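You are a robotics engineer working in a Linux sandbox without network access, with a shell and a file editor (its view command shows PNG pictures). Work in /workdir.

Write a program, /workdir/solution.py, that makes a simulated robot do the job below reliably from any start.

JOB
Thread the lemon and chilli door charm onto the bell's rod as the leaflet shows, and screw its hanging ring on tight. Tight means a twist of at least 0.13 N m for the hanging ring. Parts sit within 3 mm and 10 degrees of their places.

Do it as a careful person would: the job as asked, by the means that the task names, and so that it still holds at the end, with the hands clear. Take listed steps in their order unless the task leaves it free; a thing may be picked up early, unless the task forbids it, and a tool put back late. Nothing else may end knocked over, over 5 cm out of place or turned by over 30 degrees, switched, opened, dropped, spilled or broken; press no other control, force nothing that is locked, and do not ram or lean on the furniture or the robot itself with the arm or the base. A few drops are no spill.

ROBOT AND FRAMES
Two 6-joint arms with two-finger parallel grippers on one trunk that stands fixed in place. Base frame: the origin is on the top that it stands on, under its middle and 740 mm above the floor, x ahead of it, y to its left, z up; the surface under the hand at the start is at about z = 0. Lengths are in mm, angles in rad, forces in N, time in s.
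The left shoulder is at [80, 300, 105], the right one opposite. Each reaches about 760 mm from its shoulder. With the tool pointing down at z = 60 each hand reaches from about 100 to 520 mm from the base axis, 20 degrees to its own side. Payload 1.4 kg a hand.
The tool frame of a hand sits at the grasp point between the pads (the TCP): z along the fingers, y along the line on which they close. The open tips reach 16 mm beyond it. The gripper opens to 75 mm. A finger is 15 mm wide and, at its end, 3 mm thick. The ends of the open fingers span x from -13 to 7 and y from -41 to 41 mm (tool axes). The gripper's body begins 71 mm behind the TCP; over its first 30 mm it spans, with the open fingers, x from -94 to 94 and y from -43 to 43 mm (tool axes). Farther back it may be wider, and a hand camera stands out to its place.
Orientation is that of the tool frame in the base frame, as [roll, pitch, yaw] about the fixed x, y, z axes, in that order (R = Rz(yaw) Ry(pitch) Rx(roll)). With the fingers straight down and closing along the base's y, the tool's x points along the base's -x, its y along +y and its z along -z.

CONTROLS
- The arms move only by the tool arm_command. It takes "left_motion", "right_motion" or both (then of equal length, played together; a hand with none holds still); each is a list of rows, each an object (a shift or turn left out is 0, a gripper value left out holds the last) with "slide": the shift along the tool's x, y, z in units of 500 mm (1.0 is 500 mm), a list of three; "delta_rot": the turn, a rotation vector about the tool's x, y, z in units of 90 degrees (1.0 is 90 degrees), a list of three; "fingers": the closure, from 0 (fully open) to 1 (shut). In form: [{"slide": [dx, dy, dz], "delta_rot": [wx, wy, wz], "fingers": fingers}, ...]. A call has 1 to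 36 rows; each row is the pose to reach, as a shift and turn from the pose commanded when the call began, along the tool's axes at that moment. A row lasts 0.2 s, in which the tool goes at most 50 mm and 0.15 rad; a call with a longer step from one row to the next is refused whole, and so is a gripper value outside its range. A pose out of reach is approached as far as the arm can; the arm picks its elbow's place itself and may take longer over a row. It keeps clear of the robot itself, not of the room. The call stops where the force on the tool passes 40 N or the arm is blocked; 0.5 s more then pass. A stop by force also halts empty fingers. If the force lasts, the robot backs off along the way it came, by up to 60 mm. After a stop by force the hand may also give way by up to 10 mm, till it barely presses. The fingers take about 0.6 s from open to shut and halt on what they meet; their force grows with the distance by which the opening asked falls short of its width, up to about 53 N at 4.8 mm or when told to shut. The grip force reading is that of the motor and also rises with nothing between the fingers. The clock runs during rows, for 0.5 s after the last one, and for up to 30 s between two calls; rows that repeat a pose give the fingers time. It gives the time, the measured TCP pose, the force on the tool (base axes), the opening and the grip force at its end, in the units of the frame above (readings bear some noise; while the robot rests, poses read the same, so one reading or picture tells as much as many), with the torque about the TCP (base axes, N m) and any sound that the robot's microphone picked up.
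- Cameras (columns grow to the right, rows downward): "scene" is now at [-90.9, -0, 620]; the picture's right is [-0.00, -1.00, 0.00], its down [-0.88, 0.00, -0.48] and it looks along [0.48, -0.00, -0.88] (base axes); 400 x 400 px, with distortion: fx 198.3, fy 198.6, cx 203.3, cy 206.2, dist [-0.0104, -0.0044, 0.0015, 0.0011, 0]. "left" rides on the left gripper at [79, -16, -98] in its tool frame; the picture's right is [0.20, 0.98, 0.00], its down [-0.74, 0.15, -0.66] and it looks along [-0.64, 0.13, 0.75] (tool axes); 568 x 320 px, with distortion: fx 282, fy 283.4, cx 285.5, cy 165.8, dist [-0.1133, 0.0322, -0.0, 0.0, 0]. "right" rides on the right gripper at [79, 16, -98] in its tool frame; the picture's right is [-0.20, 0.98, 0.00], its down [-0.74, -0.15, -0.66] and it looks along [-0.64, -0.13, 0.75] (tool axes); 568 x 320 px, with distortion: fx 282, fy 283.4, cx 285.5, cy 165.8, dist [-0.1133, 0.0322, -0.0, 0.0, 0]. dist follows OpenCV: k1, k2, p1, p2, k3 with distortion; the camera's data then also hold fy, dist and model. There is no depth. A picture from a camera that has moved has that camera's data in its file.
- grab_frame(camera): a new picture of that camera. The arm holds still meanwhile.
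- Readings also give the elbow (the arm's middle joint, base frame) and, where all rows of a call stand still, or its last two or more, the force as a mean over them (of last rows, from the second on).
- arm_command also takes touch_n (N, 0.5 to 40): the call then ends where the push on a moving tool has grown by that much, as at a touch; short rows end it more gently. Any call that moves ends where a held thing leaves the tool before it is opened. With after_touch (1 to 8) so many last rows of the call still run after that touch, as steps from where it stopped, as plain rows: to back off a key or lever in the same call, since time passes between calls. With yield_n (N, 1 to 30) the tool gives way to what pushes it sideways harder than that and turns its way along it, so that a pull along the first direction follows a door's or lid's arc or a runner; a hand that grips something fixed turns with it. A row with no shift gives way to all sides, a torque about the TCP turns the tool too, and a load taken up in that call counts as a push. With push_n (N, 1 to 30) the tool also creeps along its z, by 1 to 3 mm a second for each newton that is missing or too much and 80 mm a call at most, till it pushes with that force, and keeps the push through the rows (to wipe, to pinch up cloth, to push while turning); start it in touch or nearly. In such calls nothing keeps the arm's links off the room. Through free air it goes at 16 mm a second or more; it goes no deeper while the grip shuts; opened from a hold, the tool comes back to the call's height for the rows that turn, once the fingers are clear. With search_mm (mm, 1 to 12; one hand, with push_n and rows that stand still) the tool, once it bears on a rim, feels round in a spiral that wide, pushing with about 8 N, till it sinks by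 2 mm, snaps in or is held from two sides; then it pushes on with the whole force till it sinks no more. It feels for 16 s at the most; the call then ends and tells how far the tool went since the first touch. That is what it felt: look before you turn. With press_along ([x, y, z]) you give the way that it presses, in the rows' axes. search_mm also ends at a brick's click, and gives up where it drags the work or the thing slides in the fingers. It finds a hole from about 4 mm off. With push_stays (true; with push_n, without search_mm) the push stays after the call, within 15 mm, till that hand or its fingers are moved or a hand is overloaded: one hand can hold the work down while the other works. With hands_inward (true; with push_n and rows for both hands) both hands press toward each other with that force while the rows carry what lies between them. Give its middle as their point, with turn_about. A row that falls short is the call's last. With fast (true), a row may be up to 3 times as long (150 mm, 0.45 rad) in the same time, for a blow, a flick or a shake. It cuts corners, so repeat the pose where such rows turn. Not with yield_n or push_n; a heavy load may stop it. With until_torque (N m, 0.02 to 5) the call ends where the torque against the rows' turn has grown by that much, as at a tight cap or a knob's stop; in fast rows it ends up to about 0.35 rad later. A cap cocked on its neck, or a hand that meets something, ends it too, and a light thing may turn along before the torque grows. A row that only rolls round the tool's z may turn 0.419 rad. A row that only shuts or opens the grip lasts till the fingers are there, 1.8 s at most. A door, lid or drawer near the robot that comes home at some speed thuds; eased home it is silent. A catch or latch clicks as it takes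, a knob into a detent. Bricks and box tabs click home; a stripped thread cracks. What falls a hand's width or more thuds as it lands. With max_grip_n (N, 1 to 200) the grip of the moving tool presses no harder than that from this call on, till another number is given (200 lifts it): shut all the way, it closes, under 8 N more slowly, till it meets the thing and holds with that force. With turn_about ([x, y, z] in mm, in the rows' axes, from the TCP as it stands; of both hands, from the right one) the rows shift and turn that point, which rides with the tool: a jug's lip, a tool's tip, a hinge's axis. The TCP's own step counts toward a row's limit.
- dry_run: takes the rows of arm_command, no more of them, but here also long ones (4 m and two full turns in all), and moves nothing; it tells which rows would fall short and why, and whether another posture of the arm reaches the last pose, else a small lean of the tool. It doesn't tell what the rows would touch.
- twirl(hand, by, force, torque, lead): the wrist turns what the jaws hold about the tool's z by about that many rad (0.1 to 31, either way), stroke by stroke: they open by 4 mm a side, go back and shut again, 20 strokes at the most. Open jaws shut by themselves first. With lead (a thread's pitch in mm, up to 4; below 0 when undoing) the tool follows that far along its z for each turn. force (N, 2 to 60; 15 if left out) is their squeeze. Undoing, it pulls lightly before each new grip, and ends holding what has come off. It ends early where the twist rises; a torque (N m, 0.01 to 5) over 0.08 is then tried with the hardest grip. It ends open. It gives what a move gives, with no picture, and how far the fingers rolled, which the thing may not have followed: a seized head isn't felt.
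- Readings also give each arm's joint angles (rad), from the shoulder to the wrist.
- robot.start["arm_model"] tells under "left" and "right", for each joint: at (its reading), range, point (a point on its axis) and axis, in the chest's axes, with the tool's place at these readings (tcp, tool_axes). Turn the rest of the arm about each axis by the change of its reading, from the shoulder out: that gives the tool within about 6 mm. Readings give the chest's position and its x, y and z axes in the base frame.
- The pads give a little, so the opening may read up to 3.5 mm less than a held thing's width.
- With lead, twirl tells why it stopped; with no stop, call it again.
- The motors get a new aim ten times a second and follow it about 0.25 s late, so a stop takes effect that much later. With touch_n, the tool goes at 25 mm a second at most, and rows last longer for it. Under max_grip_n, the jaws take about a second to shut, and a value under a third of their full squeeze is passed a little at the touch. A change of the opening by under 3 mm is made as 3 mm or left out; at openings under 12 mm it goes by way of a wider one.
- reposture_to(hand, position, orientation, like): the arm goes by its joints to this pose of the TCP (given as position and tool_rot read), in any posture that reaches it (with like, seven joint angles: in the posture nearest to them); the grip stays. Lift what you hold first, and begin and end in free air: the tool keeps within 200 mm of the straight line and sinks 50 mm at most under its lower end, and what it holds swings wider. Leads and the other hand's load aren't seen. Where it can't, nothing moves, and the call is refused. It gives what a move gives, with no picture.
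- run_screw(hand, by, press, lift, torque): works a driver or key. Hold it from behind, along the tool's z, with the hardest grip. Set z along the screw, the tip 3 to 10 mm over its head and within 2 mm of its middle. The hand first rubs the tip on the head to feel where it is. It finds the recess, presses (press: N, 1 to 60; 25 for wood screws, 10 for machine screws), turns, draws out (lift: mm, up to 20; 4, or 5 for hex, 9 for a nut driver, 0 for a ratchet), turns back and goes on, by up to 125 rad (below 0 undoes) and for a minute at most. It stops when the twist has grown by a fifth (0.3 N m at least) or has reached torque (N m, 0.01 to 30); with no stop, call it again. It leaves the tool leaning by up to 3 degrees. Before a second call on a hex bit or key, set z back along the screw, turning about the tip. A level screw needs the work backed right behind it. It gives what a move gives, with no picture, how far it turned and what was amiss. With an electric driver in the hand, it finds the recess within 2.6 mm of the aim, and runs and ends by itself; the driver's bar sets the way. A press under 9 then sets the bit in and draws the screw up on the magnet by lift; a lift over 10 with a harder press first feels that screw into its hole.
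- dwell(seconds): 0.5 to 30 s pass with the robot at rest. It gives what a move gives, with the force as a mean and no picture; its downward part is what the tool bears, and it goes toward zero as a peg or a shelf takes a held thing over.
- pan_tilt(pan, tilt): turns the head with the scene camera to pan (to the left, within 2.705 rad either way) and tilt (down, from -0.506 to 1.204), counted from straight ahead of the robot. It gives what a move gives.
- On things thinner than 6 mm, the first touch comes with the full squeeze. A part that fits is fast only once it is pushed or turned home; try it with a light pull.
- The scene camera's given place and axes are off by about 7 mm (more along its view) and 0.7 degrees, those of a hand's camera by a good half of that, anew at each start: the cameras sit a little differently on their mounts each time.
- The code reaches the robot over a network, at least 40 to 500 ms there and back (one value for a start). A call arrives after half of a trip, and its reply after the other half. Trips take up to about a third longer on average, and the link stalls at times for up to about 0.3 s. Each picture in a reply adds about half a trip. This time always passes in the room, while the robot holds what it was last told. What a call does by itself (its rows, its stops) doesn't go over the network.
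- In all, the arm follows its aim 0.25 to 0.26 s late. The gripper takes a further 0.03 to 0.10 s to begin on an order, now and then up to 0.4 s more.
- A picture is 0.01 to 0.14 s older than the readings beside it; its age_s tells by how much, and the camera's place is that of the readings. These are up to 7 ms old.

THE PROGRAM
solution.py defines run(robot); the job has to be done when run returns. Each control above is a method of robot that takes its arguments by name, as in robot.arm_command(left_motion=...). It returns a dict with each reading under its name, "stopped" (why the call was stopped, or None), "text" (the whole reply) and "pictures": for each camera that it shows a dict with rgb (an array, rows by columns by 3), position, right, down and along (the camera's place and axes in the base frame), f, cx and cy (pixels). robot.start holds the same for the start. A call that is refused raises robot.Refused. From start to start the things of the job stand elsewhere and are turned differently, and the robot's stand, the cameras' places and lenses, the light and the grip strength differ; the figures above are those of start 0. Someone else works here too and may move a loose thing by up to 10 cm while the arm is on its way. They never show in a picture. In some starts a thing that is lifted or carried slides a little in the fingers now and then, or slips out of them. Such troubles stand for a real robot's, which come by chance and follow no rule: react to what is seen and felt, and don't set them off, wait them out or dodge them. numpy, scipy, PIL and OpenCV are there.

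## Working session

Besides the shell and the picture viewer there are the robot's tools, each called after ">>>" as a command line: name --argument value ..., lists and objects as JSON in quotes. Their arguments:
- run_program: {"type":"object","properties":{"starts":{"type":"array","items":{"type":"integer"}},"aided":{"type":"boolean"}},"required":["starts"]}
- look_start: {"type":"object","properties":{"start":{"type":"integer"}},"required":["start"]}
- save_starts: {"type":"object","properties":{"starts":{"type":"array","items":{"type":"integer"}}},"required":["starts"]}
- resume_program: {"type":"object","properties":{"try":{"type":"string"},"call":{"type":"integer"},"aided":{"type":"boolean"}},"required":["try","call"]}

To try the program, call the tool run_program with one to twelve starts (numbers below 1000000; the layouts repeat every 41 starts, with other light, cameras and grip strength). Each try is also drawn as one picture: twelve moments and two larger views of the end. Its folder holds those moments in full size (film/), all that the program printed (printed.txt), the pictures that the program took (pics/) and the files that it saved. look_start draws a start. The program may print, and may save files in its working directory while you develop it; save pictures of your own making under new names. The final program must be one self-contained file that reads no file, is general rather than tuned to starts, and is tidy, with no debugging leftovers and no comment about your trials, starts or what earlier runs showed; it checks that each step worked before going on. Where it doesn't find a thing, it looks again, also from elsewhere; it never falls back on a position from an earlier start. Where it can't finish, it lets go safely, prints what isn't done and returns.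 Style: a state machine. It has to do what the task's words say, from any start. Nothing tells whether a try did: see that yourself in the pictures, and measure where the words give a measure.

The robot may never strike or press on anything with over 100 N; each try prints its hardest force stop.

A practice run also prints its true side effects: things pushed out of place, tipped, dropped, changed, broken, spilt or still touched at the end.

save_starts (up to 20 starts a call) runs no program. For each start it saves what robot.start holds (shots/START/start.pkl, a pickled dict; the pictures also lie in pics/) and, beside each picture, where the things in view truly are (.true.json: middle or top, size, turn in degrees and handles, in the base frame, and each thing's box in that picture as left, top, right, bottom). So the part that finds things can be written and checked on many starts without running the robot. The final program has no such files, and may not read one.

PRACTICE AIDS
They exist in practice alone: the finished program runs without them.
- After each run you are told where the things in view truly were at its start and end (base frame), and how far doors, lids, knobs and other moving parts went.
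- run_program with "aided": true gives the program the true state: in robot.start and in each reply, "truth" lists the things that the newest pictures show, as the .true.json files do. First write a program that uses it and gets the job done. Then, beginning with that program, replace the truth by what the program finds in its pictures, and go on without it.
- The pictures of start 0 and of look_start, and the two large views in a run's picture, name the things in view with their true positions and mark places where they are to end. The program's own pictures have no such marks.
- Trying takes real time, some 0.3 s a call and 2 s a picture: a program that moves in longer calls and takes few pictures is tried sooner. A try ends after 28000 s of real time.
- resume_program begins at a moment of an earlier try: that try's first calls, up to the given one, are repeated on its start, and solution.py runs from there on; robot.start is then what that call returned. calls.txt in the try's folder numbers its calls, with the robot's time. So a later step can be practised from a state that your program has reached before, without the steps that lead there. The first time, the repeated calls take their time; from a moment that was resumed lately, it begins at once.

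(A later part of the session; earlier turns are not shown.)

```bash
cd /workdir && cat src/00_head.py src/10_geom.py src/20_arm.py src/30_shapes.py
```

```text
"""Thread the lemon and chilli door charm onto the bell's rod and screw its ring on tight.

The program is a state machine (class Job).  It finds the things in the pictures by fitting
their outlines, calibrates both arms on the threading block, and then takes each part in the
leaflet's order.  One hand threads the part while the other hand's camera watches the rod.

Lengths are in mm and angles in rad.  Poses are 4 x 4 matrices in the base frame.
"""
import enum
import itertools
from collections import namedtuple
from dataclasses import dataclass

import cv2
import numpy as np
from scipy.linalg import block_diag
from scipy.optimize import least_squares
from scipy.sparse.csgraph import dijkstra
from scipy.spatial.distance import cdist
from scipy.spatial.transform import Rotation


class Setback(Exception):
    """A step did not work out as planned."""
# ------------------------------------------------------------------------------ geometry

X, Y, Z = np.eye(3)
DEG = np.pi / 180


def norm(v):
    return np.linalg.norm(v, axis=-1)


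def dot(a, b):
    return np.sum(a * b, axis=-1)


def unit(v):
    return v / np.maximum(norm(v), 1e-12)[..., None]


def wrap(angle):
    return (angle + np.pi) % (2 * np.pi) - np.pi


def rot(axis, angle=1.0):
    """Rotation matrices for the rotation vectors axis * angle."""
    v = np.asarray(axis, float) * np.asarray(angle, float)[..., None]
    return Rotation.from_rotvec(v.reshape(-1, 3)).as_matrix().reshape(v.shape + (3,))


def rotvec(R):
    return Rotation.from_matrix(R.reshape(-1, 3, 3)).as_rotvec().reshape(R.shape[:-1])


def turned(R, v):
    return (R @ np.asarray(v, float)[..., None])[..., 0]


def angle_about(axis, a, b):
    """The turn about the axis that takes direction a toward direction b."""
    return np.arctan2(dot(axis, np.cross(a, b)), dot(a, b) - dot(a, axis) * dot(b, axis))


def angle_between(a, b):
    return np.arctan2(norm(np.cross(a, b)), dot(a, b))


def swing(a, b):
    """The least rotation that takes direction a to direction b."""
    return rot(unit(np.cross(a, b)), angle_between(a, b))


def heading(v):
    return np.arctan2(v[..., 1], v[..., 0])


def pose(R=np.eye(3), p=(0, 0, 0)):
    R, p = np.asarray(R, float), np.asarray(p, float)
    T = np.zeros(np.broadcast_shapes(R.shape[:-2], p.shape[:-1]) + (4, 4))
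    T[..., :3, :3], T[..., :3, 3], T[..., 3, 3] = R, p, 1
    return T


def pose_from_axes(axes, p):
    u, _, v = np.linalg.svd(np.array(axes, float).T)
    return pose(u @ v, p)


def axes(T):
    return T[..., :3, :3]


def place(T):
    return T[..., :3, 3]


def inverse(T):
    back = np.swapaxes(axes(T), -1, -2)
    return pose(back, -turned(back, place(T)))


def mapped(T, points):
    """Points (n, 3) or one point, given in the frame T, in T's parent frame."""
    points = np.asarray(points, float)
    if points.ndim == 1:
        return turned(axes(T), points) + place(T)
    return points @ np.swapaxes(axes(T), -1, -2) + place(T)[..., None, :]


def shifted(T, shift):
    return pose(axes(T), place(T) + shift)


def nudged(T, step):
    """T shifted by step[:3] and turned about its own origin by step[3:]."""
    return pose(rot(step[..., 3:]) @ axes(T), place(T) + step[..., :3])


def step_between(A, B):
    """The step by which A has to be nudged to become B."""
    turn = rotvec(axes(B) @ np.swapaxes(axes(A), -1, -2))
    return np.concatenate([place(B) - place(A), turn], axis=-1)


def about(point, R):
    """The motion that turns by R about a point."""
    return pose(R, point - turned(R, point))


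def tool_axes(azimuth, tilt):
    """Fingers down, then tilted toward the azimuth; they close along a level line."""
    return rot(Z, azimuth) @ rot(-Y, tilt) @ np.diag([-1.0, 1.0, -1.0])


def grid(*ranges):
    """All combinations of the ranges' values, as one flat array for each range."""
    return [values.ravel() for values in np.meshgrid(*ranges, indexing="ij")]


def ramp(value, zero, one):
    return np.clip((value - zero) / (one - zero), 0, 1)
# ------------------------------------------------------------------------------ arm model

JOINTS = [0, 1, 3, 4, 5, 6]          # the third of the seven joint readings is a dummy
FULL_OPENING = 75.0


class Arm:
    """Kinematics of one arm, as the motors read it and as it truly stands.

    Joint angles q are always the motors' readings.  The calibration holds the joints' zero
    errors (6), the camera's mounting error (6) and the tool's error in the home posture (3).
    """

    HOME = np.array([0.007, 0.45, 1.3, 1.41, 1.566, 0.005])
    SPREAD = np.r_[np.array([0.6, 0.4, 0.4, 3.0, 1.5, 3.5]) * DEG,
                   [3.5] * 3, [0.4 * DEG] * 3, [1.5] * 3]
    SAG_PER_NM = np.array([0, 0.025, 0.015, 0.2, 0.1, 0.2]) * DEG
    PLAY = np.array([0, 0.05, 0.1, 0.2, 0.17, 0.1]) * DEG
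    STIFFNESS = np.array([80.0, 80, 80, 10, 10, 10])             # N m for a rad of lag
    LINK_KG = np.array([0, 1.3, 1.0, 0.45, 0.4, 0.6])

    def __init__(self, name, start):
        self.name, self.side = name, 1 if name == "left" else -1
        model, chest = start["arm_model"][name], np.array(start["chest position"])
        self.zero = np.array(model["at"])[JOINTS]
        self.limits = np.array(model["range"])[JOINTS]
        self.limits[4] += [0.2, -0.2]                  # keeps off the wrist's singularities
        self.point = np.array(model["point"])[JOINTS] + chest
        self.axis = unit(np.array(model["axis"])[JOINTS])
        self.flange = pose_from_axes(model["tool_axes"], model["tcp"] + chest)
        p = self.point
        self.wrist = p[4] + self.axis[4] * dot(p[5] - p[4], self.axis[4])
        self.mass_at = np.array([p[0], (p[1] + p[2]) / 2, (p[2] + p[3]) / 2, (p[3] + p[4]) / 2,
                                 p[5], mapped(self.flange, [-35, 0, -90])])
        self.note(start)
        self.mount = inverse(self.read) @ camera_pose(start["pictures"][name])
        self.aim = self.read                           # the pose last commanded
        self.set_calibration(np.zeros(15))
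        self.load = None                               # the part in the fingers
        self.grasp = None                              # its pose in the tool frame
        self.held_width = None                         # the opening as it read when it was gripped

    def note(self, reply):
        R = Rotation.from_euler("xyz", reply[self.name + "_tool_rot"]).as_matrix()
        self.read = pose(R, reply[self.name + "_position"])
        self.q = self.angles(self.read)
        self.width = reply[self.name + "_width"]
        self.force = np.array(reply[self.name + "_wrist_force"])
        self.torque = np.array(reply[self.name + "_wrist_torque"])

    def links(self, q):
        """The motion of each link from the model's posture to q."""
        motions = about(self.point, rot(self.axis, q - self.zero))
        for j in range(1, 6):
            motions[..., j, :, :] = motions[..., j - 1, :, :] @ motions[..., j, :, :]
        return motions

    def reading(self, q):
        return self.links(q)[..., 5, :, :] @ self.flange

    def angles(self, T):
        """The joint angles for a read pose; the elbow's is far out of range if out of reach."""
        p, a, n = self.point, self.axis, self.axis[1]
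        G = T @ inverse(self.flange)
        wrist = mapped(G, self.wrist) - p[0]
        d1 = angle_about(a[0], self.wrist - p[0], wrist)
        R, wrist = rot(a[0], -d1) @ axes(G), p[0] + turned(rot(a[0], -d1), wrist)
        last = turned(R, a[5])
        pitch = angle_about(n, np.cross(n, a[5]), np.cross(n, last))
        d5 = angle_about(a[4], a[5], turned(rot(n, -pitch), last))
        d6 = angle_about(a[5], n, turned(rot(a[4], -d5) @ rot(n, -pitch) @ R, n))
        span = wrist + turned(rot(n, pitch), p[3] - self.wrist) - p[1]
        upper, fore = p[2] - p[1], p[3] - p[2]
        cos = (dot(span, span) - upper @ upper - fore @ fore) / (2 * norm(upper) * norm(fore))
        d3 = np.arccos(np.clip(cos, -1, 1)) - angle_about(n, upper, fore)
        d2 = angle_about(n, upper + turned(rot(n, d3), fore), span)
        q = wrap(self.zero + np.stack([d1, d2, d3, pitch - d2 - d3, d5, d6], axis=-1))
        q[..., 2] = np.where(cos < 0.97, q[..., 2], -1.0)
        return q

    def leeway(self, q):
        """The least angle between a joint and its limit."""
        return np.minimum(q - self.limits[:, 0], self.limits[:, 1] - q).min(axis=-1)

    def sag(self, q):
        """How far the joints give under the arm's own weight, unseen by the motors."""
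        links = self.links(q)
        R, t = axes(links), place(links)
        weight = -9.81e-3 * self.LINK_KG[:, None] * Z
        beyond = np.triu(np.ones((6, 6)))
        moment = beyond @ np.cross(turned(R, self.mass_at) + t, weight)
        moment -= np.cross(turned(R, self.point) + t, beyond @ weight)
        torque = dot(turned(R, self.axis), moment)
        return self.SAG_PER_NM * torque + self.PLAY * np.tanh(torque / 0.15)

    def set_calibration(self, values):
        self.calibration, self.offset = values, values[:6]
        drift = place(self.reading(self.HOME + self.offset) - self.reading(self.HOME))
        self.base = pose(p=values[12:] - drift)
        self.lens = self.mount @ pose(rot(values[9:12]), values[6:9])

    def true_links(self, q):
        return self.base @ self.links(q + self.offset + self.sag(q))

    def tool(self, q=None):
        """The true pose of the tool."""
        return self.true_links(self.q if q is None else q)[..., 5, :, :] @ self.flange

    def solve(self, T):
        """The readings at which the tool truly stands at T."""
        q = self.angles(inverse(self.base) @ T) - self.offset
        return q - self.sag(q)

    def pushing(self, q, point, force):
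        """The command under which the soft arm, held at q, exerts a force at a point."""
        links = self.true_links(q)
        lever = point - turned(axes(links), self.point) - place(links)
        torque = dot(turned(axes(links), self.axis), np.cross(lever, force[..., None, :])) / 1000
        return q + torque / self.STIFFNESS


def camera_pose(picture):
    return pose_from_axes([picture[k] for k in ("right", "down", "along")], picture["position"])
# ------------------------------------------------------------------------------ colours
# Each function tells from 0 to 1 how well white-balanced pixels match a material.

def tints(rgb):
    """Log ratios of red and of blue to green, and the brightness (the table's is about 1)."""
    logs = np.log(rgb + 0.03)
    return logs[..., 0] - logs[..., 1], logs[..., 2] - logs[..., 1], rgb[..., 1]


def yellow(rgb):
    r, b, _ = tints(rgb)
    return ramp(b, -0.45, -0.75) * ramp(r, 0.30, 0.20) * ramp(r, -0.25, -0.12)


def brass(rgb):
    r, b, _ = tints(rgb)
    return ramp(b + r, -0.22, -0.42) * ramp(r, 0.02, 0.10) * ramp(r, 0.65, 0.5)


def wood(rgb):
    r, b, _ = tints(rgb)
    return ramp(r, 0.09, 0.18) * ramp(r, 0.8, 0.6) * ramp(b + r, -0.5, -0.3) * ramp(b, 0.05, -0.05)


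def red(rgb):
    r, b, _ = tints(rgb)
    return ramp(r + b, 0.25, 0.5) * ramp(r, 0.3, 0.5)


def green(rgb):
    r, b, _ = tints(rgb)
    return ramp(r, -0.12, -0.3) * ramp(b, -0.1, -0.3)


def steel(rgb):
    r, b, _ = tints(rgb)
    return ramp(b - r, -0.05, 0.1)


def shade(rgb):
    return ramp(rgb[..., 1], 0.6, 0.3)


def pitch_dark(rgb):
    return ramp(rgb[..., 1], 0.2, 0.08)


def black(rgb):
    r, b, v = tints(rgb)
    return ramp(v, 0.55, 0.38) * ramp(np.abs(r), 0.22, 0.12) * ramp(b, -0.2, -0.08)


# ------------------------------------------------------------------------------ shapes

class Shape:
    """A union of convex pieces of one colour; each piece is given by its corners.

    A flat mark on a surface is seen only from the side that it is facing.
    """

    def __init__(self, colour, pieces, facing=None):
        self.colour, self.corners, self.facing = colour, np.vstack(pieces), facing
        ends = np.cumsum([len(piece) for piece in pieces])
        self.pieces = np.split(np.arange(ends[-1]), ends[:-1])


def box(low, high):
    return np.array(list(itertools.product(*zip(low, high))), float)


def slab(half, top, bevel=0.7):
    return np.vstack([box([*-half, bevel], [*half, top - bevel]),
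                      box([*(bevel - half), 0], [*(half - bevel), top])])


def hoop(middle, normal, radius, count=24):
    across = turned(swing(Z, normal), X) if normal[2] > -0.999 else X
    spokes = turned(rot(unit(normal), np.arange(count) * 2 * np.pi / count), across)
    return np.asarray(middle, float) + radius * spokes


def lathe(*profile, count=32):
    """A convex solid of revolution about z from (radius, z) pairs."""
    return np.vstack([hoop(z * Z, Z, radius, count) for radius, z in profile])


def tube(spine):
    """Convex pieces along a spine of (x, y, z, radius) rows."""
    spine = np.array(spine, float)
    ahead = unit(np.gradient(spine[:, :3], axis=0))
    hoops = [hoop(row[:3], way, row[3], 16) for row, way in zip(spine, ahead)]
    return [np.vstack(pair) for pair in zip(hoops, hoops[1:])]


def mouths(colour, radius, half):
    """The two dark ends of a hole along z."""
    return [Shape(colour, [hoop(half * end, Z, radius)], end) for end in (Z, -Z)]


def balls_along(a, b, radius, count):
    return np.c_[np.linspace(a, b, count), np.full(count, radius)]


def moved_balls(T, balls):
    middles = mapped(T, balls[:, :3])
    return np.concatenate([middles, np.broadcast_to(balls[:, 3:], middles.shape[:-1] + (1,))], -1)


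# ------------------------------------------------------------------------------ the things
# Block, board, tray and leaflet have their origin on the table and y away from the robot.

BLOCK_HALF, BLOCK_TOP = np.array([65.0, 65.0]), 20.0
BOARD_HALF, BOARD_TOP = np.array([85.0, 80.0]), 10.0
TRAY_HALF, TRAY_FLOOR, TRAY_RIM = np.array([85.0, 120.0]), 4.0, 12.0
BELL_TOP, ROD_TOP = 60.0, 208.0
BLOCK = [Shape(wood, [slab(BLOCK_HALF, BLOCK_TOP), lathe((37, BLOCK_TOP), (37, 28))])]
BOARD = [Shape(wood, [slab(BOARD_HALF, BOARD_TOP)])]
TRAY = [Shape(steel, [np.vstack([hoop([*(corner * (TRAY_HALF - 12)), z], Z, radius)
                                 for corner in itertools.product((1, -1), (1, -1))
                                 for z, radius in [(0, 9), (11, 12)]])])]
PEG_BALLS = np.array([[x, y, z, 3.5] for x, y in [(-40, 35), (45, 35), (0, -45)]
                      for z in (15, 21)])
BELL_BALLS = np.vstack([[[0, 0, 28, 28], [0, 0, 43, 20]],
                        np.c_[hoop(20 * Z, Z, 30, 16), np.full(16, 9)]])
ROD_BALLS = balls_along(BELL_TOP * Z, (ROD_TOP - 3) * Z, 3.5, 28)

# The card leans back.  Its print, as cells of little (+) and much (#) ink, identifies it.
LEAFLET_SIZE, LEAFLET_FOOT, LEAFLET_LEAN = np.array([420.0, 297.0]), -96.0, 30.5 * DEG
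LEAFLET_CARD = pose(rot(X, -LEAFLET_LEAN), LEAFLET_FOOT * Y)
LEAFLET_PRINT = """
    .++.+.+++.+.....++++......................
    .++++++++.+.++++++#+......................
    .+.......+.....##+.....+#+.....++#......+.
    ...............++......+.........+........
    ............#+......##......#+......++....
    ............#+.....+##......#.......#+....
    ....+.......+.......+.......#.......#+....
    ....##......##......++......#+......##....
    .+.....+++.....++#.....+.#.....++.........
    .+...............+............++..........
    ....#+......#+......++.......+............
    ...+##......##......##......+#............
    ....#+......#+......++....................
    ....#+......#+......++.....+#++...........
    .....................+++.+###++...........
    ..........#+.................+##+.........
    .........###+.............+.########+.....
    ..........##.............############.....
    ..........##.............###########......
    ..........##................######........
    ..........+...................++..........""".split()


def rod_shapes(bare_from):
    return [Shape(brass, [lathe((2.5, bare_from), (2.5, ROD_TOP - 3), (1, ROD_TOP), count=16)])]


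# A part has its origin in the middle of its hole, and the hole along z.
#   shapes, mouths: what is seen of it      balls: what it fills
#   core: balls that touch its outline from whatever side it is seen, the fattest first
#   half: half the hole's length            rests: its poses when it lies on a flat top
#   round: whether it looks the same when spun about its hole or turned end for end
@dataclass(eq=False)
class Kind:
    name: str
    shapes: list
    mouths: list
    balls: np.ndarray
    core: np.ndarray
    half: float
    rests: np.ndarray
    round: bool


POD = np.array([[-30.8, 2.7, 0, 4.2], [-27.8, 2.6, 0, 7.2], [-20.8, 1.7, 0, 8.4],
                [-10.8, 0.8, 0, 8.2], [1.2, 0.3, 0, 8.4], [11.2, 0.7, 0, 8.0],
                [21.2, 1.9, 0, 7.0], [31.2, 3.8, 0, 5.2], [41.2, 6.4, 0, 3.1],
                [52.4, 10.2, 0, 0.7]])
STEM = np.array([[-31.5, 2.2, 0, 2.9], [-38, 3.8, 0, 2.0], [-44.5, 9.5, 0, 1.7]])
EYE = np.array([[12.1 * np.sin(a), 0, 20.8 + 12.1 * np.cos(a), 2.8]
                for a in np.arange(-1, 26) * 15 * DEG])


def resting(*tilts_and_heights):
    return np.array([pose(rot(X, tilt * DEG), height * Z) for tilt, height in tilts_and_heights])


def chilli(name, colour):
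    pod = [np.clip(piece, [-99, -99, -7], [99, 99, 7]) for piece in tube(POD)]
    balls = np.vstack([POD, STEM, (POD[2:-1] + POD[3:]) / 2])
    balls[:, 3] = np.clip(balls[:, 3], 2, 7.5)
    return Kind(name, [Shape(colour, pod), Shape(green, tube(STEM))], [], balls,
                POD[[4, 1, 2, 3, 5, 6, 7, 8, 9]], 7.0, resting((0, 7), (180, 7)), False)


BEAD = Kind("coal bead", [Shape(black, [lathe((6, -8), (11.5, -4), (11.5, 4), (6, 8))])],
            mouths(pitch_dark, 3.7, 7.2), np.c_[hoop(0 * Z, Z, 4.5, 6), np.full(6, 7.7)],
            np.array([[0, 0, 0, 10.3]]), 8.0, resting((0, 8), (45, 10.5), (90, 11.3)), True)
LEMON = Kind("lemon", [Shape(yellow, [lathe(*[(22.65 * np.cos(a) ** 0.85, 25.7 * np.sin(a))
                                              for a in np.linspace(-1.38, 1.38, 17)])])],
             mouths(shade, 3.7, 23.8), balls_along(-3 * Z, 3 * Z, 22.5, 2),
             np.array([[0, 0, 0, 22.6]]), 25.0, resting((0, 25), (50, 24), (90, 22.4)), True)
GREEN, RED = chilli("green chilli", green), chilli("red chilli", red)
RING = Kind("hanging ring", [Shape(brass, [lathe((7.45, -6.5), (7.45, 7.2))] + tube(EYE)[1:-1])],
            [], np.vstack([[[0, 0, 0, 8]], EYE[1:-2:2]]), np.vstack([[[0, 0, 0, 7.2]], EYE[1:-2:2]]),
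            6.5, resting((100, 8.4), (78, 8.6), (120, 14)), False)
KINDS = [LEMON, RED, GREEN, RING, BEAD]

# The leaflet's steps, with each chilli's turn about the rod as its view from above shows it.
STEPS = [(BEAD, None), (LEMON, None), (GREEN, 1 * DEG), (RED, 170 * DEG), (GREEN, 15.5 * DEG),
         (RED, 186.5 * DEG), (GREEN, -9 * DEG), (RING, None)]
TIGHT_NM = 0.13
FLIP, HALF_TURN = pose(rot(X, np.pi)), pose(rot(Z, np.pi))


def look_alikes(kind, count):
    """Turns of a part that change nothing; count is the number of spins for a round one."""
    if not kind.round:
        return np.array([np.eye(4), HALF_TURN][:1 + (kind is RING)])
    spins = pose(rot(Z, np.arange(count) * 2 * np.pi / count))
    return np.concatenate([spins, spins @ FLIP])


class Part:
    def __init__(self, kind, T, score=0.0):
        self.kind, self.pose, self.score = kind, T, score

    def balls(self):
        return moved_balls(self.pose, self.kind.balls)


# ------------------------------------------------------------------------------ the hands

def finger_pieces(width):
    """The convex pieces of both fingers' ends in the tool frame, as the own camera sees them."""
    sections = [(14.8, -5.3, 6.55, 0.0, 2.9, 2.9), (-10.6, -28.4, 5.95, 0.85, 7.8, 3.1),
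                (-57.2, -71.0, 5.2, 5.2, 28.0, 11.2)]
    pieces = []
    for side in (1, -1):
        cuts = [[[x, side * (width / 2 + y), z]
                 for x, y in [(far, inner), (near, inner), (near, outer), (far, far_outer)]]
                for z, far, near, inner, outer, far_outer in sections]
        pieces += [np.vstack(pair) for pair in zip(cuts, cuts[1:])]
    return pieces


def hand_pieces(width):
    """Convex pieces that take in all of the hand that can show in a picture."""
    roots = [np.vstack([box([-75, side * (width / 2 + 5), -72], [9, side * (width / 2 + 18), -57]),
                        box([-20, side * (width / 2 + 5), -72], [9, side * (width / 2 + 31), -54])])
             for side in (1, -1)]
    return finger_pieces(width) + roots + [box([-85, -48, -90], [12, 48, -70])]


def finger_balls():
    """Balls that fill a finger whose inner face is at y = 0."""
    rows = []
    for z, radius in [(14.5, 1.5), (10, 2), (5, 2.5), (-1, 3.2), (-8, 4), (-17, 5.5), (-28, 8),
                      (-42, 11.5), (-58, 16)]:
        far = np.interp(z, [-46, -41, -30, -15.5, 16], [-99, -80, -55, -36, -4.5]) + 0.7 * radius
        near = 7 - 0.7 * radius
        count = int((near - far) / max(1.7 * radius, 4.5)) + 2
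        rows.append(balls_along([far, radius, z], [near, radius, z], radius, count))
    return np.vstack(rows)


FINGER_BALLS = finger_balls()


def hand_balls(side, width):
    finger = FINGER_BALLS + [0, width / 2, 0, 0]
    rail = [[x, y, -81, 17] for x in (-85, -58, -30, -3) for y in (-30, 0, 30)]
    motor = [[-44, 0, z, 33] for z in (-112, -135)]
    stalk = balls_along([-10, -5 * side, -130], [70, -15 * side, -110], 8, 7)
    return np.vstack([finger, finger * [1, -1, 1, 1], rail, motor, stalk,
                      [[86, -17.4 * side, -106, 17]]])
```

```bash
cd /workdir && cat src/40_vision.py src/50_room.py
```

```text
# ------------------------------------------------------------------------------ pictures

def white_balance(picture):
    """Channel gains that make the table in a camera's picture grey."""
    rgb = picture["rgb"].reshape(-1, 3) / 140.0
    r, b, v = tints(rgb)
    plain = (np.abs(r) < 0.3) & (np.abs(b) < 0.3) & (v > np.median(v)) & (v < 1.7)
    return np.exp(-np.array([np.median(r[plain]), 0, np.median(b[plain])]))


class View:
    """A picture, with the pose of its camera and the spread of that pose's error."""

    def __init__(self, picture, camera, gains, spread=(0.9, 0.25 * DEG)):
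        self.pose, self.spread = camera, np.repeat(spread, 3)
        self.focal = np.array([picture["f"], picture["fy"]])
        self.middle = np.array([picture["cx"], picture["cy"]])
        self.lens = np.array(picture["dist"], float)
        image = cv2.GaussianBlur(picture["rgb"].astype(np.float32), (0, 0), 0.6) * gains
        self.image = (image / np.percentile(image[..., 1], 75)).astype(np.float32)
        self.size = np.array(image.shape[1::-1])
        self.hidden = np.zeros(image.shape[:2], np.uint8)

    def pin(self):
        """Take this camera's pose as exact: what is fitted is then placed relative to it."""
        self.spread = np.full(6, 1e-5)
        return self

    def flat(self, points):
        """Pinhole coordinates of points."""
        seen = (points - place(self.pose)) @ axes(self.pose)
        return seen[..., :2] / np.maximum(seen[..., 2:], 3)

    def pixels(self, points):
        k1, k2, p1, p2, k3 = self.lens
        xy = np.clip(self.flat(points), -4, 4)
        x, y = xy[..., 0], xy[..., 1]
        r = np.minimum(x * x + y * y, 2.2)
        bent = xy * (1 + r * (k1 + r * (k2 + r * k3)))[..., None]
        bent += np.stack([2 * p1 * x * y + p2 * (r + 2 * x * x),
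                          p1 * (r + 2 * y * y) + 2 * p2 * x * y], -1)
        return bent * self.focal + self.middle

    def rays(self, pixels):
        matrix = np.c_[np.diag([*self.focal, 0])[:, :2], [*self.middle, 1]]
        xy = cv2.undistortPoints(np.reshape(pixels, (-1, 1, 2)).astype(float), matrix, self.lens)
        return unit(np.c_[xy[:, 0], np.ones(len(xy))]) @ axes(self.pose).T

    def on_level(self, pixels, z):
        """Where the pixels' rays meet the level z; far away if they point above the horizon."""
        rays, eye = self.rays(pixels), place(self.pose)
        return eye + rays * ((eye[2] - z) / np.maximum(-rays[:, 2:], 1e-3))

    def scale(self, point):
        """Pixels per mm at a point."""
        return self.focal[0] / np.maximum(dot(point - place(self.pose), self.pose[:3, 2]), 3)

    def pick(self, image, pixels):
        at = np.clip(np.rint(pixels).astype(int), 0, self.size - 1)
        return image[at[..., 1], at[..., 0]]

    def shows(self, pixels, border=3):
        inside = np.all((pixels > border) & (pixels < self.size - 1 - border), axis=-1)
        return inside & (self.pick(self.hidden, pixels) == 0)

    def cover(self, pieces, margin=0):
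        """A mask of convex pieces, given by their corners, grown by a margin in pixels."""
        mask = np.zeros_like(self.hidden)
        for corners in pieces:
            hull = cv2.convexHull(self.flat(corners).astype(np.float32), returnPoints=False)[:, 0]
            rim = np.linspace(corners[hull], corners[np.roll(hull, -1)], 4, endpoint=False)
            polygon = self.pixels(rim.transpose(1, 0, 2).reshape(-1, 3))
            cv2.fillPoly(mask, [np.rint(polygon * 8).astype(np.int32)], 1, shift=3)
        return grown(mask, margin)

    def cover_balls(self, balls):
        mask = np.zeros_like(self.hidden)
        ahead = (balls[:, :3] - place(self.pose)) @ self.pose[:3, 2] > balls[:, 3] + 10
        balls = balls[ahead & (norm(self.flat(balls[:, :3])) < 1.5)]
        radii = balls[:, 3] * self.scale(balls[:, :3]) * np.hypot(1, norm(self.flat(balls[:, :3])))
        for pixel, radius in zip(self.pixels(balls[:, :3]), radii):
            cv2.circle(mask, tuple(int(v) for v in np.rint(pixel)), int(radius + 1.5), 1, -1)
        return mask

    def silhouette(self, shapes, T, margin=0):
        return self.cover([mapped(T, shape.corners[piece])
                           for shape in shapes for piece in shape.pieces], margin)

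    def outline(self, shape, T):
        """Evenly spaced points on the visible outline of a shape, their pixels and normals."""
        corners = mapped(T, shape.corners)
        if shape.facing is not None:
            if unit(place(self.pose) - corners[0]) @ axes(T) @ shape.facing < 0.45:
                return corners[:0], None, None
        flat = self.flat(corners) * self.focal
        hulls = [piece[cv2.convexHull(flat[piece].astype(np.float32), returnPoints=False)[:, 0]]
                 for piece in shape.pieces]
        a, b = np.concatenate(hulls), np.concatenate([np.roll(hull, -1) for hull in hulls])
        length = np.clip(norm(flat[b] - flat[a]), 1e-9, 900)
        way = unit(flat[b] - flat[a])
        outward, ends = np.c_[way[:, 1], -way[:, 0]], np.cumsum(length)
        marks = np.arange(0.7, ends[-1], 2.5)
        edge = np.searchsorted(ends, marks)
        share = ((ends[edge] - marks) / length[edge])[:, None]
        points = corners[a[edge]] * share + corners[b[edge]] * (1 - share)
        pixels = self.pixels(points)
        keep = self.shows(pixels)
        if len(hulls) > 1:
            probe = self.flat(points) * self.focal + 0.7 * outward[edge]
            beyond = probe @ outward.T - dot(flat[a], outward)
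            firsts = np.cumsum([0] + [len(hull) for hull in hulls[:-1]])
            keep &= np.maximum.reduceat(beyond, firsts, axis=1).min(axis=1) > 0
        along = unit(self.pixels(points + 0.01 * unit(corners[b] - corners[a])[edge]) - pixels)
        return points[keep], pixels[keep], np.c_[along[:, 1], -along[:, 0]][keep]

    def edges(self, pixels, normals, colour, reach):
        """For each outline pixel, the way along its normal to where the colour ends, and how
        clear that edge is (0 to 1)."""
        steps = np.arange(-reach - 2.5, reach + 2.6, 0.5)
        line = pixels[:, None] + normals[:, None] * steps[:, None]
        seen = cv2.remap(self.image, line.astype(np.float32), None, cv2.INTER_LINEAR,
                         borderMode=cv2.BORDER_REPLICATE)
        like, change = colour(seen), norm(seen[:, 6:-2] - seen[:, 2:-6])
        before, here, after = change[:, :-2], change[:, 1:-1], change[:, 2:]
        contrast = here / (norm(seen[:, 5:-5]) + 0.3)
        clear = ramp(contrast, 0.03, 0.16) * ((here >= before) & (here > after))
        clear *= np.maximum(like[:, :-10], like[:, 2:-8]) * self.shows(line[:, 5:-5], 1)
        clear *= 1 - 0.7 * like[:, 10:]
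        best = np.argmax(clear * (1 + contrast) / (1 + (steps[5:-5] / reach) ** 2), axis=1)
        at = np.arange(len(pixels)), best
        bend = np.minimum(before[at] - 2 * here[at] + after[at], -1e-6)
        between = np.clip((before[at] - after[at]) / (2 * bend), -1, 1)
        return steps[5:-5][best] + 0.5 * between, clear[at]

    def pull(self, points, normals):
        """How far each point's pixel goes along its normal for a mm along x, y and z."""
        moves = self.pixels(points[:, None] + 0.01 * np.eye(3)) - self.pixels(points)[:, None]
        return dot(moves, normals[:, None]) / 0.01


def grown(mask, margin):
    kernel = cv2.getStructuringElement(cv2.MORPH_ELLIPSE, (2 * abs(margin) + 1,) * 2)
    return cv2.dilate(mask, kernel) if margin >= 0 else cv2.erode(mask, kernel)


# ------------------------------------------------------------------------------ outline fit

class Body:
    """Shapes at a guessed pose, with that guess's spread (shifts, then turns) along given axes."""

    def __init__(self, shapes, guess, spread, along=np.eye(3)):
        self.shapes, self.guess, self.pose = shapes, guess, guess
        spread = np.repeat(spread, 3) if len(spread) == 2 else np.array(spread, float)
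        frame = block_diag(along, along)
        self.prior = frame / spread ** 2 @ frame.T
        self.support = 0.0            # share of the visible outline that lies on edges
        self.closeness = 0.0          # the same, counting only the nearest misses
        self.matched = 0              # outline points that lie on edges, in each view
        self.information = None       # what the edges alone tell about the pose


def fit(bodies, views, reaches=(10, 7, 5, 3, 2, 2)):
    """Move the bodies, and the cameras within their spread, till outlines lie on edges.

    Earlier bodies hide later ones.  Each has one more unknown: by how many pixels blur swells
    its outline.  The cameras' fitted poses are returned; the views keep theirs.
    """
    cameras, first = [view.pose for view in views], 7 * len(bodies)
    masks = [view.hidden for view in views]
    swell = np.zeros(len(bodies))
    prior = block_diag(*[block_diag(body.prior, 0.25 ** -2) for body in bodies],
                       *[np.diag(view.spread ** -2.0) for view in views])
    for reach in reaches:
        away = np.concatenate(
            [np.r_[step_between(b.guess, b.pose), s] for b, s in zip(bodies, swell)]
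            + [step_between(camera, view.pose) for camera, view in zip(cameras, views)])
        blocks = []
        for i, body in enumerate(bodies):
            body.matched, close, total = np.zeros(len(views)), 0, 1
            for (k, view), shape in itertools.product(enumerate(views), body.shapes):
                points, pixels, normals = view.outline(shape, body.pose)
                if len(points) == 0:
                    continue
                miss, clear = view.edges(pixels, normals, shape.colour, reach)
                miss, pull = miss - swell[i], view.pull(points, normals)
                rows = np.zeros((len(points), len(prior)))
                rows[:, 7 * i:7 * i + 7] = np.c_[
                    pull, np.cross(points - place(body.pose), pull), np.ones(len(points))]
                rows[:, first + 6 * k:first + 6 * k + 6] = -np.c_[
                    pull, np.cross(points - place(view.pose), pull)]
                blocks.append((rows, miss, clear))
                body.matched[k] += np.sum(ramp(clear, 0.1, 0.4) * ramp(np.abs(miss), 1.6, 0.8))
                close += np.sum(ramp(clear, 0.1, 0.4) / (1 + (miss / 0.5) ** 2))
                total += len(points)
            body.support, body.closeness = body.matched.sum() / total, close / total
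            if body is not bodies[-1]:
                for view in views:
                    view.hidden = view.hidden | view.silhouette(body.shapes, body.pose, 2)
        for view, mask in zip(views, masks):
            view.hidden = mask
        if not blocks:
            break
        rows, miss, clear = (np.concatenate(column) for column in zip(*blocks))
        step = np.zeros(len(prior))
        for width in (0.7 * reach, 0.45 * reach, 0.3 * reach):
            weight = clear / (1 + ((miss - rows @ step) / width) ** 2) ** 2 / max(1, width) ** 2
            normal = (rows.T * weight) @ rows
            step = np.linalg.solve(normal + prior, rows.T @ (weight * miss) - prior @ away)
        swell += step[6:first:7]
        for i, body in enumerate(bodies):
            own = slice(7 * i, 7 * i + 6)
            body.pose, body.information = nudged(body.pose, step[own]), normal[own, own]
        for view, own in zip(views, step[first:].reshape(-1, 6)):
            view.pose = nudged(view.pose, own)
    fitted = [view.pose for view in views]
    for view, camera in zip(views, cameras):
        view.pose = camera
    return fitted
# ------------------------------------------------------------------------------ free space

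SAFE_HEIGHT = 55.0                   # with the travel margin, this clears all that lies about
TRAVEL_MARGIN = 12.0
TABLE_SPOTS = np.stack(grid(np.arange(-60, 640, 40.0), np.arange(-640, 641, 40.0), [0.0]), axis=1)


def on_table(points, margin=0):
    x, y = points[..., 0], points[..., 1]
    return (x > margin - 120) & (x < 680 - margin) & (np.abs(y) < 680 - margin)


def arm_balls(arm, q, width=None, carried=None):
    """Balls (n, m, 4) that fill an arm and its hand in the postures q (n, 6).

    Opening and load are the present ones, unless a width and carried balls are given.
    """
    links = arm.true_links(q)
    if width is None and arm.load is not None:
        carried = moved_balls(arm.grasp, arm.load.kind.balls)
    hand = hand_balls(arm.side, arm.width if width is None else width)
    if carried is not None:
        hand = np.vstack([hand, carried])
    p = arm.point
    limbs = [(1, balls_along(0.7 * p[1] + 0.3 * p[2], p[2], 44, 5)),
             (2, balls_along(p[2], p[3], 40, 7)), (3, balls_along(p[3], p[4], 37, 3)),
             (4, balls_along(p[4], arm.wrist, 37, 2)[1:])]
    return np.concatenate([moved_balls(links[:, j], balls) for j, balls in limbs]
                          + [moved_balls(links[:, 5] @ arm.flange, hand)], axis=1)


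def slab_gap(T, half, top, points):
    """Distance of points from a slab that lies on the table."""
    local = mapped(inverse(T), points)
    beyond = np.concatenate([np.abs(local[..., :2]) - half, local[..., 2:] - top], axis=-1)
    return norm(np.maximum(beyond, 0)) + np.minimum(beyond.max(axis=-1), 0)


def ball_gap(balls, others):
    """The least gap between each set of balls (n, m, 4) and the other balls (k, 4)."""
    gaps = np.full(len(balls), 999.0)
    for i, own in enumerate(balls):
        low, high = own[:, :3].min(axis=0) - 110, own[:, :3].max(axis=0) + 110
        near = others[np.all((others[:, :3] > low) & (others[:, :3] < high), axis=1)]
        if len(near):
            gaps[i] = np.min(cdist(own[:, :3], near[:, :3]) - own[:, 3:] - near[:, 3])
    return gaps


class Room:
    """Where the things stand, and how far a posture keeps from them."""

    def __init__(self, arms):
        self.arms = arms
        self.block = self.rod = self.board = self.tray = self.leaflet = None
        self.loose = []               # parts that lie about
        self.threaded = []            # parts on the rod, from the bottom up
        self.seen = np.zeros(len(TABLE_SPOTS), bool)

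    def other(self, arm):
        return self.arms[arm is self.arms[0]]

    def forget(self, part):
        """Drop a part from the list; the table round it has to be looked at anew."""
        self.loose = [other for other in self.loose if other is not part]
        self.seen &= norm(TABLE_SPOTS - place(part.pose)) > 160

    def leaflet_gap(self, points):
        x, y, z = np.moveaxis(mapped(inverse(self.leaflet), points), -1, 0)
        face = z * np.sin(LEAFLET_LEAN) - (y - LEAFLET_FOOT) * np.cos(LEAFLET_LEAN)
        return np.maximum.reduce([face, np.abs(x) - LEAFLET_SIZE[0] / 2, z - 265])

    def floor(self, point):
        """The height of what lies under a point."""
        tops = [(self.block, BLOCK_HALF, BLOCK_TOP), (self.board, BOARD_HALF, BOARD_TOP),
                (self.tray, TRAY_HALF, TRAY_FLOOR)]
        return max([0.0] + [top for T, half, top in tops
                            if T is not None and slab_gap(T, half, 999, point) < 0])

    def gap(self, balls, floor=0.0, skip=()):
        """The least gap between each set of balls and the things, but for those to skip."""
        points = balls[..., :3]
        x, y, z = np.moveaxis(points, -1, 0)
        gaps = [z - floor, 610 - x, x + 200, 650 - np.abs(y), np.hypot(x + 15, y) - 50,
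                self.leaflet_gap(points) - 6, slab_gap(self.block, BLOCK_HALF, BLOCK_TOP, points)]
        others = [moved_balls(self.block, BELL_BALLS)]
        for arm in self.arms:
            foot = pose(p=arm.point[0] * [1, 1, 0])
            gaps += [slab_gap(foot, np.array([38, 102]), 22, points),
                     slab_gap(foot, np.array([42, 48]), 70, points)]
        if self.board is not None:
            gaps.append(slab_gap(self.board, BOARD_HALF, BOARD_TOP, points))
            others.append(moved_balls(self.board, PEG_BALLS))
        if self.tray is not None:
            hollow = -slab_gap(self.tray, TRAY_HALF - 8, 999, points)
            gaps += [slab_gap(self.tray, TRAY_HALF, TRAY_FLOOR, points),
                     np.maximum(slab_gap(self.tray, TRAY_HALF, TRAY_RIM, points), hollow)]
        if "rod" not in skip:
            others.append(moved_balls(self.rod, ROD_BALLS))
        others += [part.balls() for part in self.loose + self.threaded if part not in skip]
        solid = (np.minimum.reduce(gaps) - balls[..., 3]).min(axis=-1)
        return np.minimum(solid, ball_gap(balls, np.vstack(others)))

    def own_gap(self, arm, balls):
        """How far an arm's hand keeps from its own shoulder and upper arm."""
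        shoulder = balls_along(arm.point[0], arm.point[1], 55, 2)
        upper_arm = norm(balls[:, 15:, None, :3] - balls[:, None, :4, :3]) - balls[:, 15:, 3:] - 40
        return np.minimum(ball_gap(balls[:, 12:], shoulder), upper_arm.min(axis=(1, 2)))

    def clearance(self, arm, q):
        """How far the arm keeps from everything when it travels through the postures q."""
        balls, other = arm_balls(arm, q), self.other(arm)
        gap = np.minimum(self.gap(balls, SAFE_HEIGHT), self.own_gap(arm, balls))
        gap = np.minimum(gap, ball_gap(balls, arm_balls(other, other.q[None])[0]) - 5)
        return np.where(arm.leeway(q) > 0.015, gap, -999)

    def spare(self, arm, q, width, skip, carried=None):
        """The room to spare in close work, beyond a margin that grows away from the fingertips."""
        balls = arm_balls(arm, q, width, carried)
        tips = mapped(arm.tool(q), 12 * Z)[:, None]
        balls[..., 3] += np.clip(0.06 * (norm(balls[..., :3] - tips) - width / 2), 0.4, 10)
        return np.minimum(self.gap(balls, 0, skip), self.own_gap(arm, balls))

    def seat(self, kind):
        """The height at which the next part's middle comes to rest on the rod."""
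        return BELL_TOP + sum(2 * part.kind.half for part in self.threaded) + kind.half

    def open_spots(self, part, radius):
        """Points on the table that were seen empty, with that much room round them."""
        spots = TABLE_SPOTS[self.seen & on_table(TABLE_SPOTS, 140)]
        balls = np.c_[spots + 3 * Z, np.full(len(spots), radius)][:, None]
        return spots[self.gap(balls, -999, [part]) > 0]

    def route(self, arm, start, goal, rng):
        """Postures between which straight joint moves lead freely from start to goal."""
        nodes = np.vstack([start, goal])
        needs = np.minimum(self.clearance(arm, nodes) - 1.5, TRAVEL_MARGIN)

        def is_free(i, j):
            way = joint_line(arm, nodes[i], nodes[j], 12, 0.07)
            from_ends = (np.abs(way[:, None] - nodes[:2]) * JOINT_LEVER).sum(axis=-1)
            need = np.minimum(TRAVEL_MARGIN, (needs + 0.1 * from_ends).min(axis=1))
            return all(np.all(self.clearance(arm, way[k::4]) > need[k::4])
                       for k in range(min(4, len(way))))

        if is_free(0, 1):
            return nodes
        for count in (150, 500):
            nodes = np.vstack([nodes[:2], self.waypoints(arm, start, goal, count, rng)])
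            cost = norm((nodes[:, None] - nodes) * JOINT_LEVER) + 40
            cost[0, 1] = cost[1, 0] = 0
            passed = set()
            for _ in range(2 * count):
                before = dijkstra(cost, indices=1, return_predecessors=True)[1]
                if before[0] < 0:
                    break
                path = [0]
                while path[-1] != 1:
                    path.append(before[path[-1]])
                for i, j in zip(path, path[1:]):
                    if (i, j) not in passed and not is_free(i, j):
                        cost[i, j] = cost[j, i] = 0
                        break
                    passed.add((i, j))
                else:
                    return nodes[path]
        raise Setback(f"no free way for the {arm.name} arm")

    def waypoints(self, arm, start, goal, count, rng):
        ends = np.array([start, goal])
        share = rng.uniform(0, 1, (count, 1))
        a, b = place(arm.tool(ends))
        p = a + share * (b - a) + rng.normal(0, 70, (count, 3))
        p[:, 2] = rng.uniform(90, 330, count)
        azimuth = heading(p - arm.point[0]) + rng.uniform(-1.2, 1.2, count)
        q = np.vstack([arm.solve(pose(tool_axes(azimuth, rng.uniform(0, 1.4, count)), p)),
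                       ends[rng.integers(2, size=count // 2)]
                       + rng.normal(0, 0.2, (count // 2, 6))])
        q = q[arm.leeway(q) > 0.03]
        return q[self.clearance(arm, q) > TRAVEL_MARGIN + 3]


JOINT_LEVER = np.array([400, 400, 300, 220, 180, 120])       # mm of travel for a rad, roughly


def step_count(A, B, mm, rad):
    step = step_between(A, B)
    return int(max(norm(step[:3]) / mm, norm(step[3:]) / rad)) + 1


def straight_line(A, B, mm, rad):
    """Poses from A (left out) to B in steps no longer than given."""
    count = step_count(A, B, mm, rad)
    return nudged(A, np.arange(1, count + 1)[:, None] / count * step_between(A, B))


def joint_line(arm, a, b, mm, rad):
    """Postures from a (left out) to b, in steps of the tool no longer than about those given."""
    rough = arm.reading(np.linspace(a, b, 9))
    steps = step_between(rough[:-1], rough[1:])
    count = int(8 * max(norm(steps[:, :3]).max() / mm, norm(steps[:, 3:]).max() / rad)) + 1
    return np.linspace(a, b, count + 1)[1:]
```

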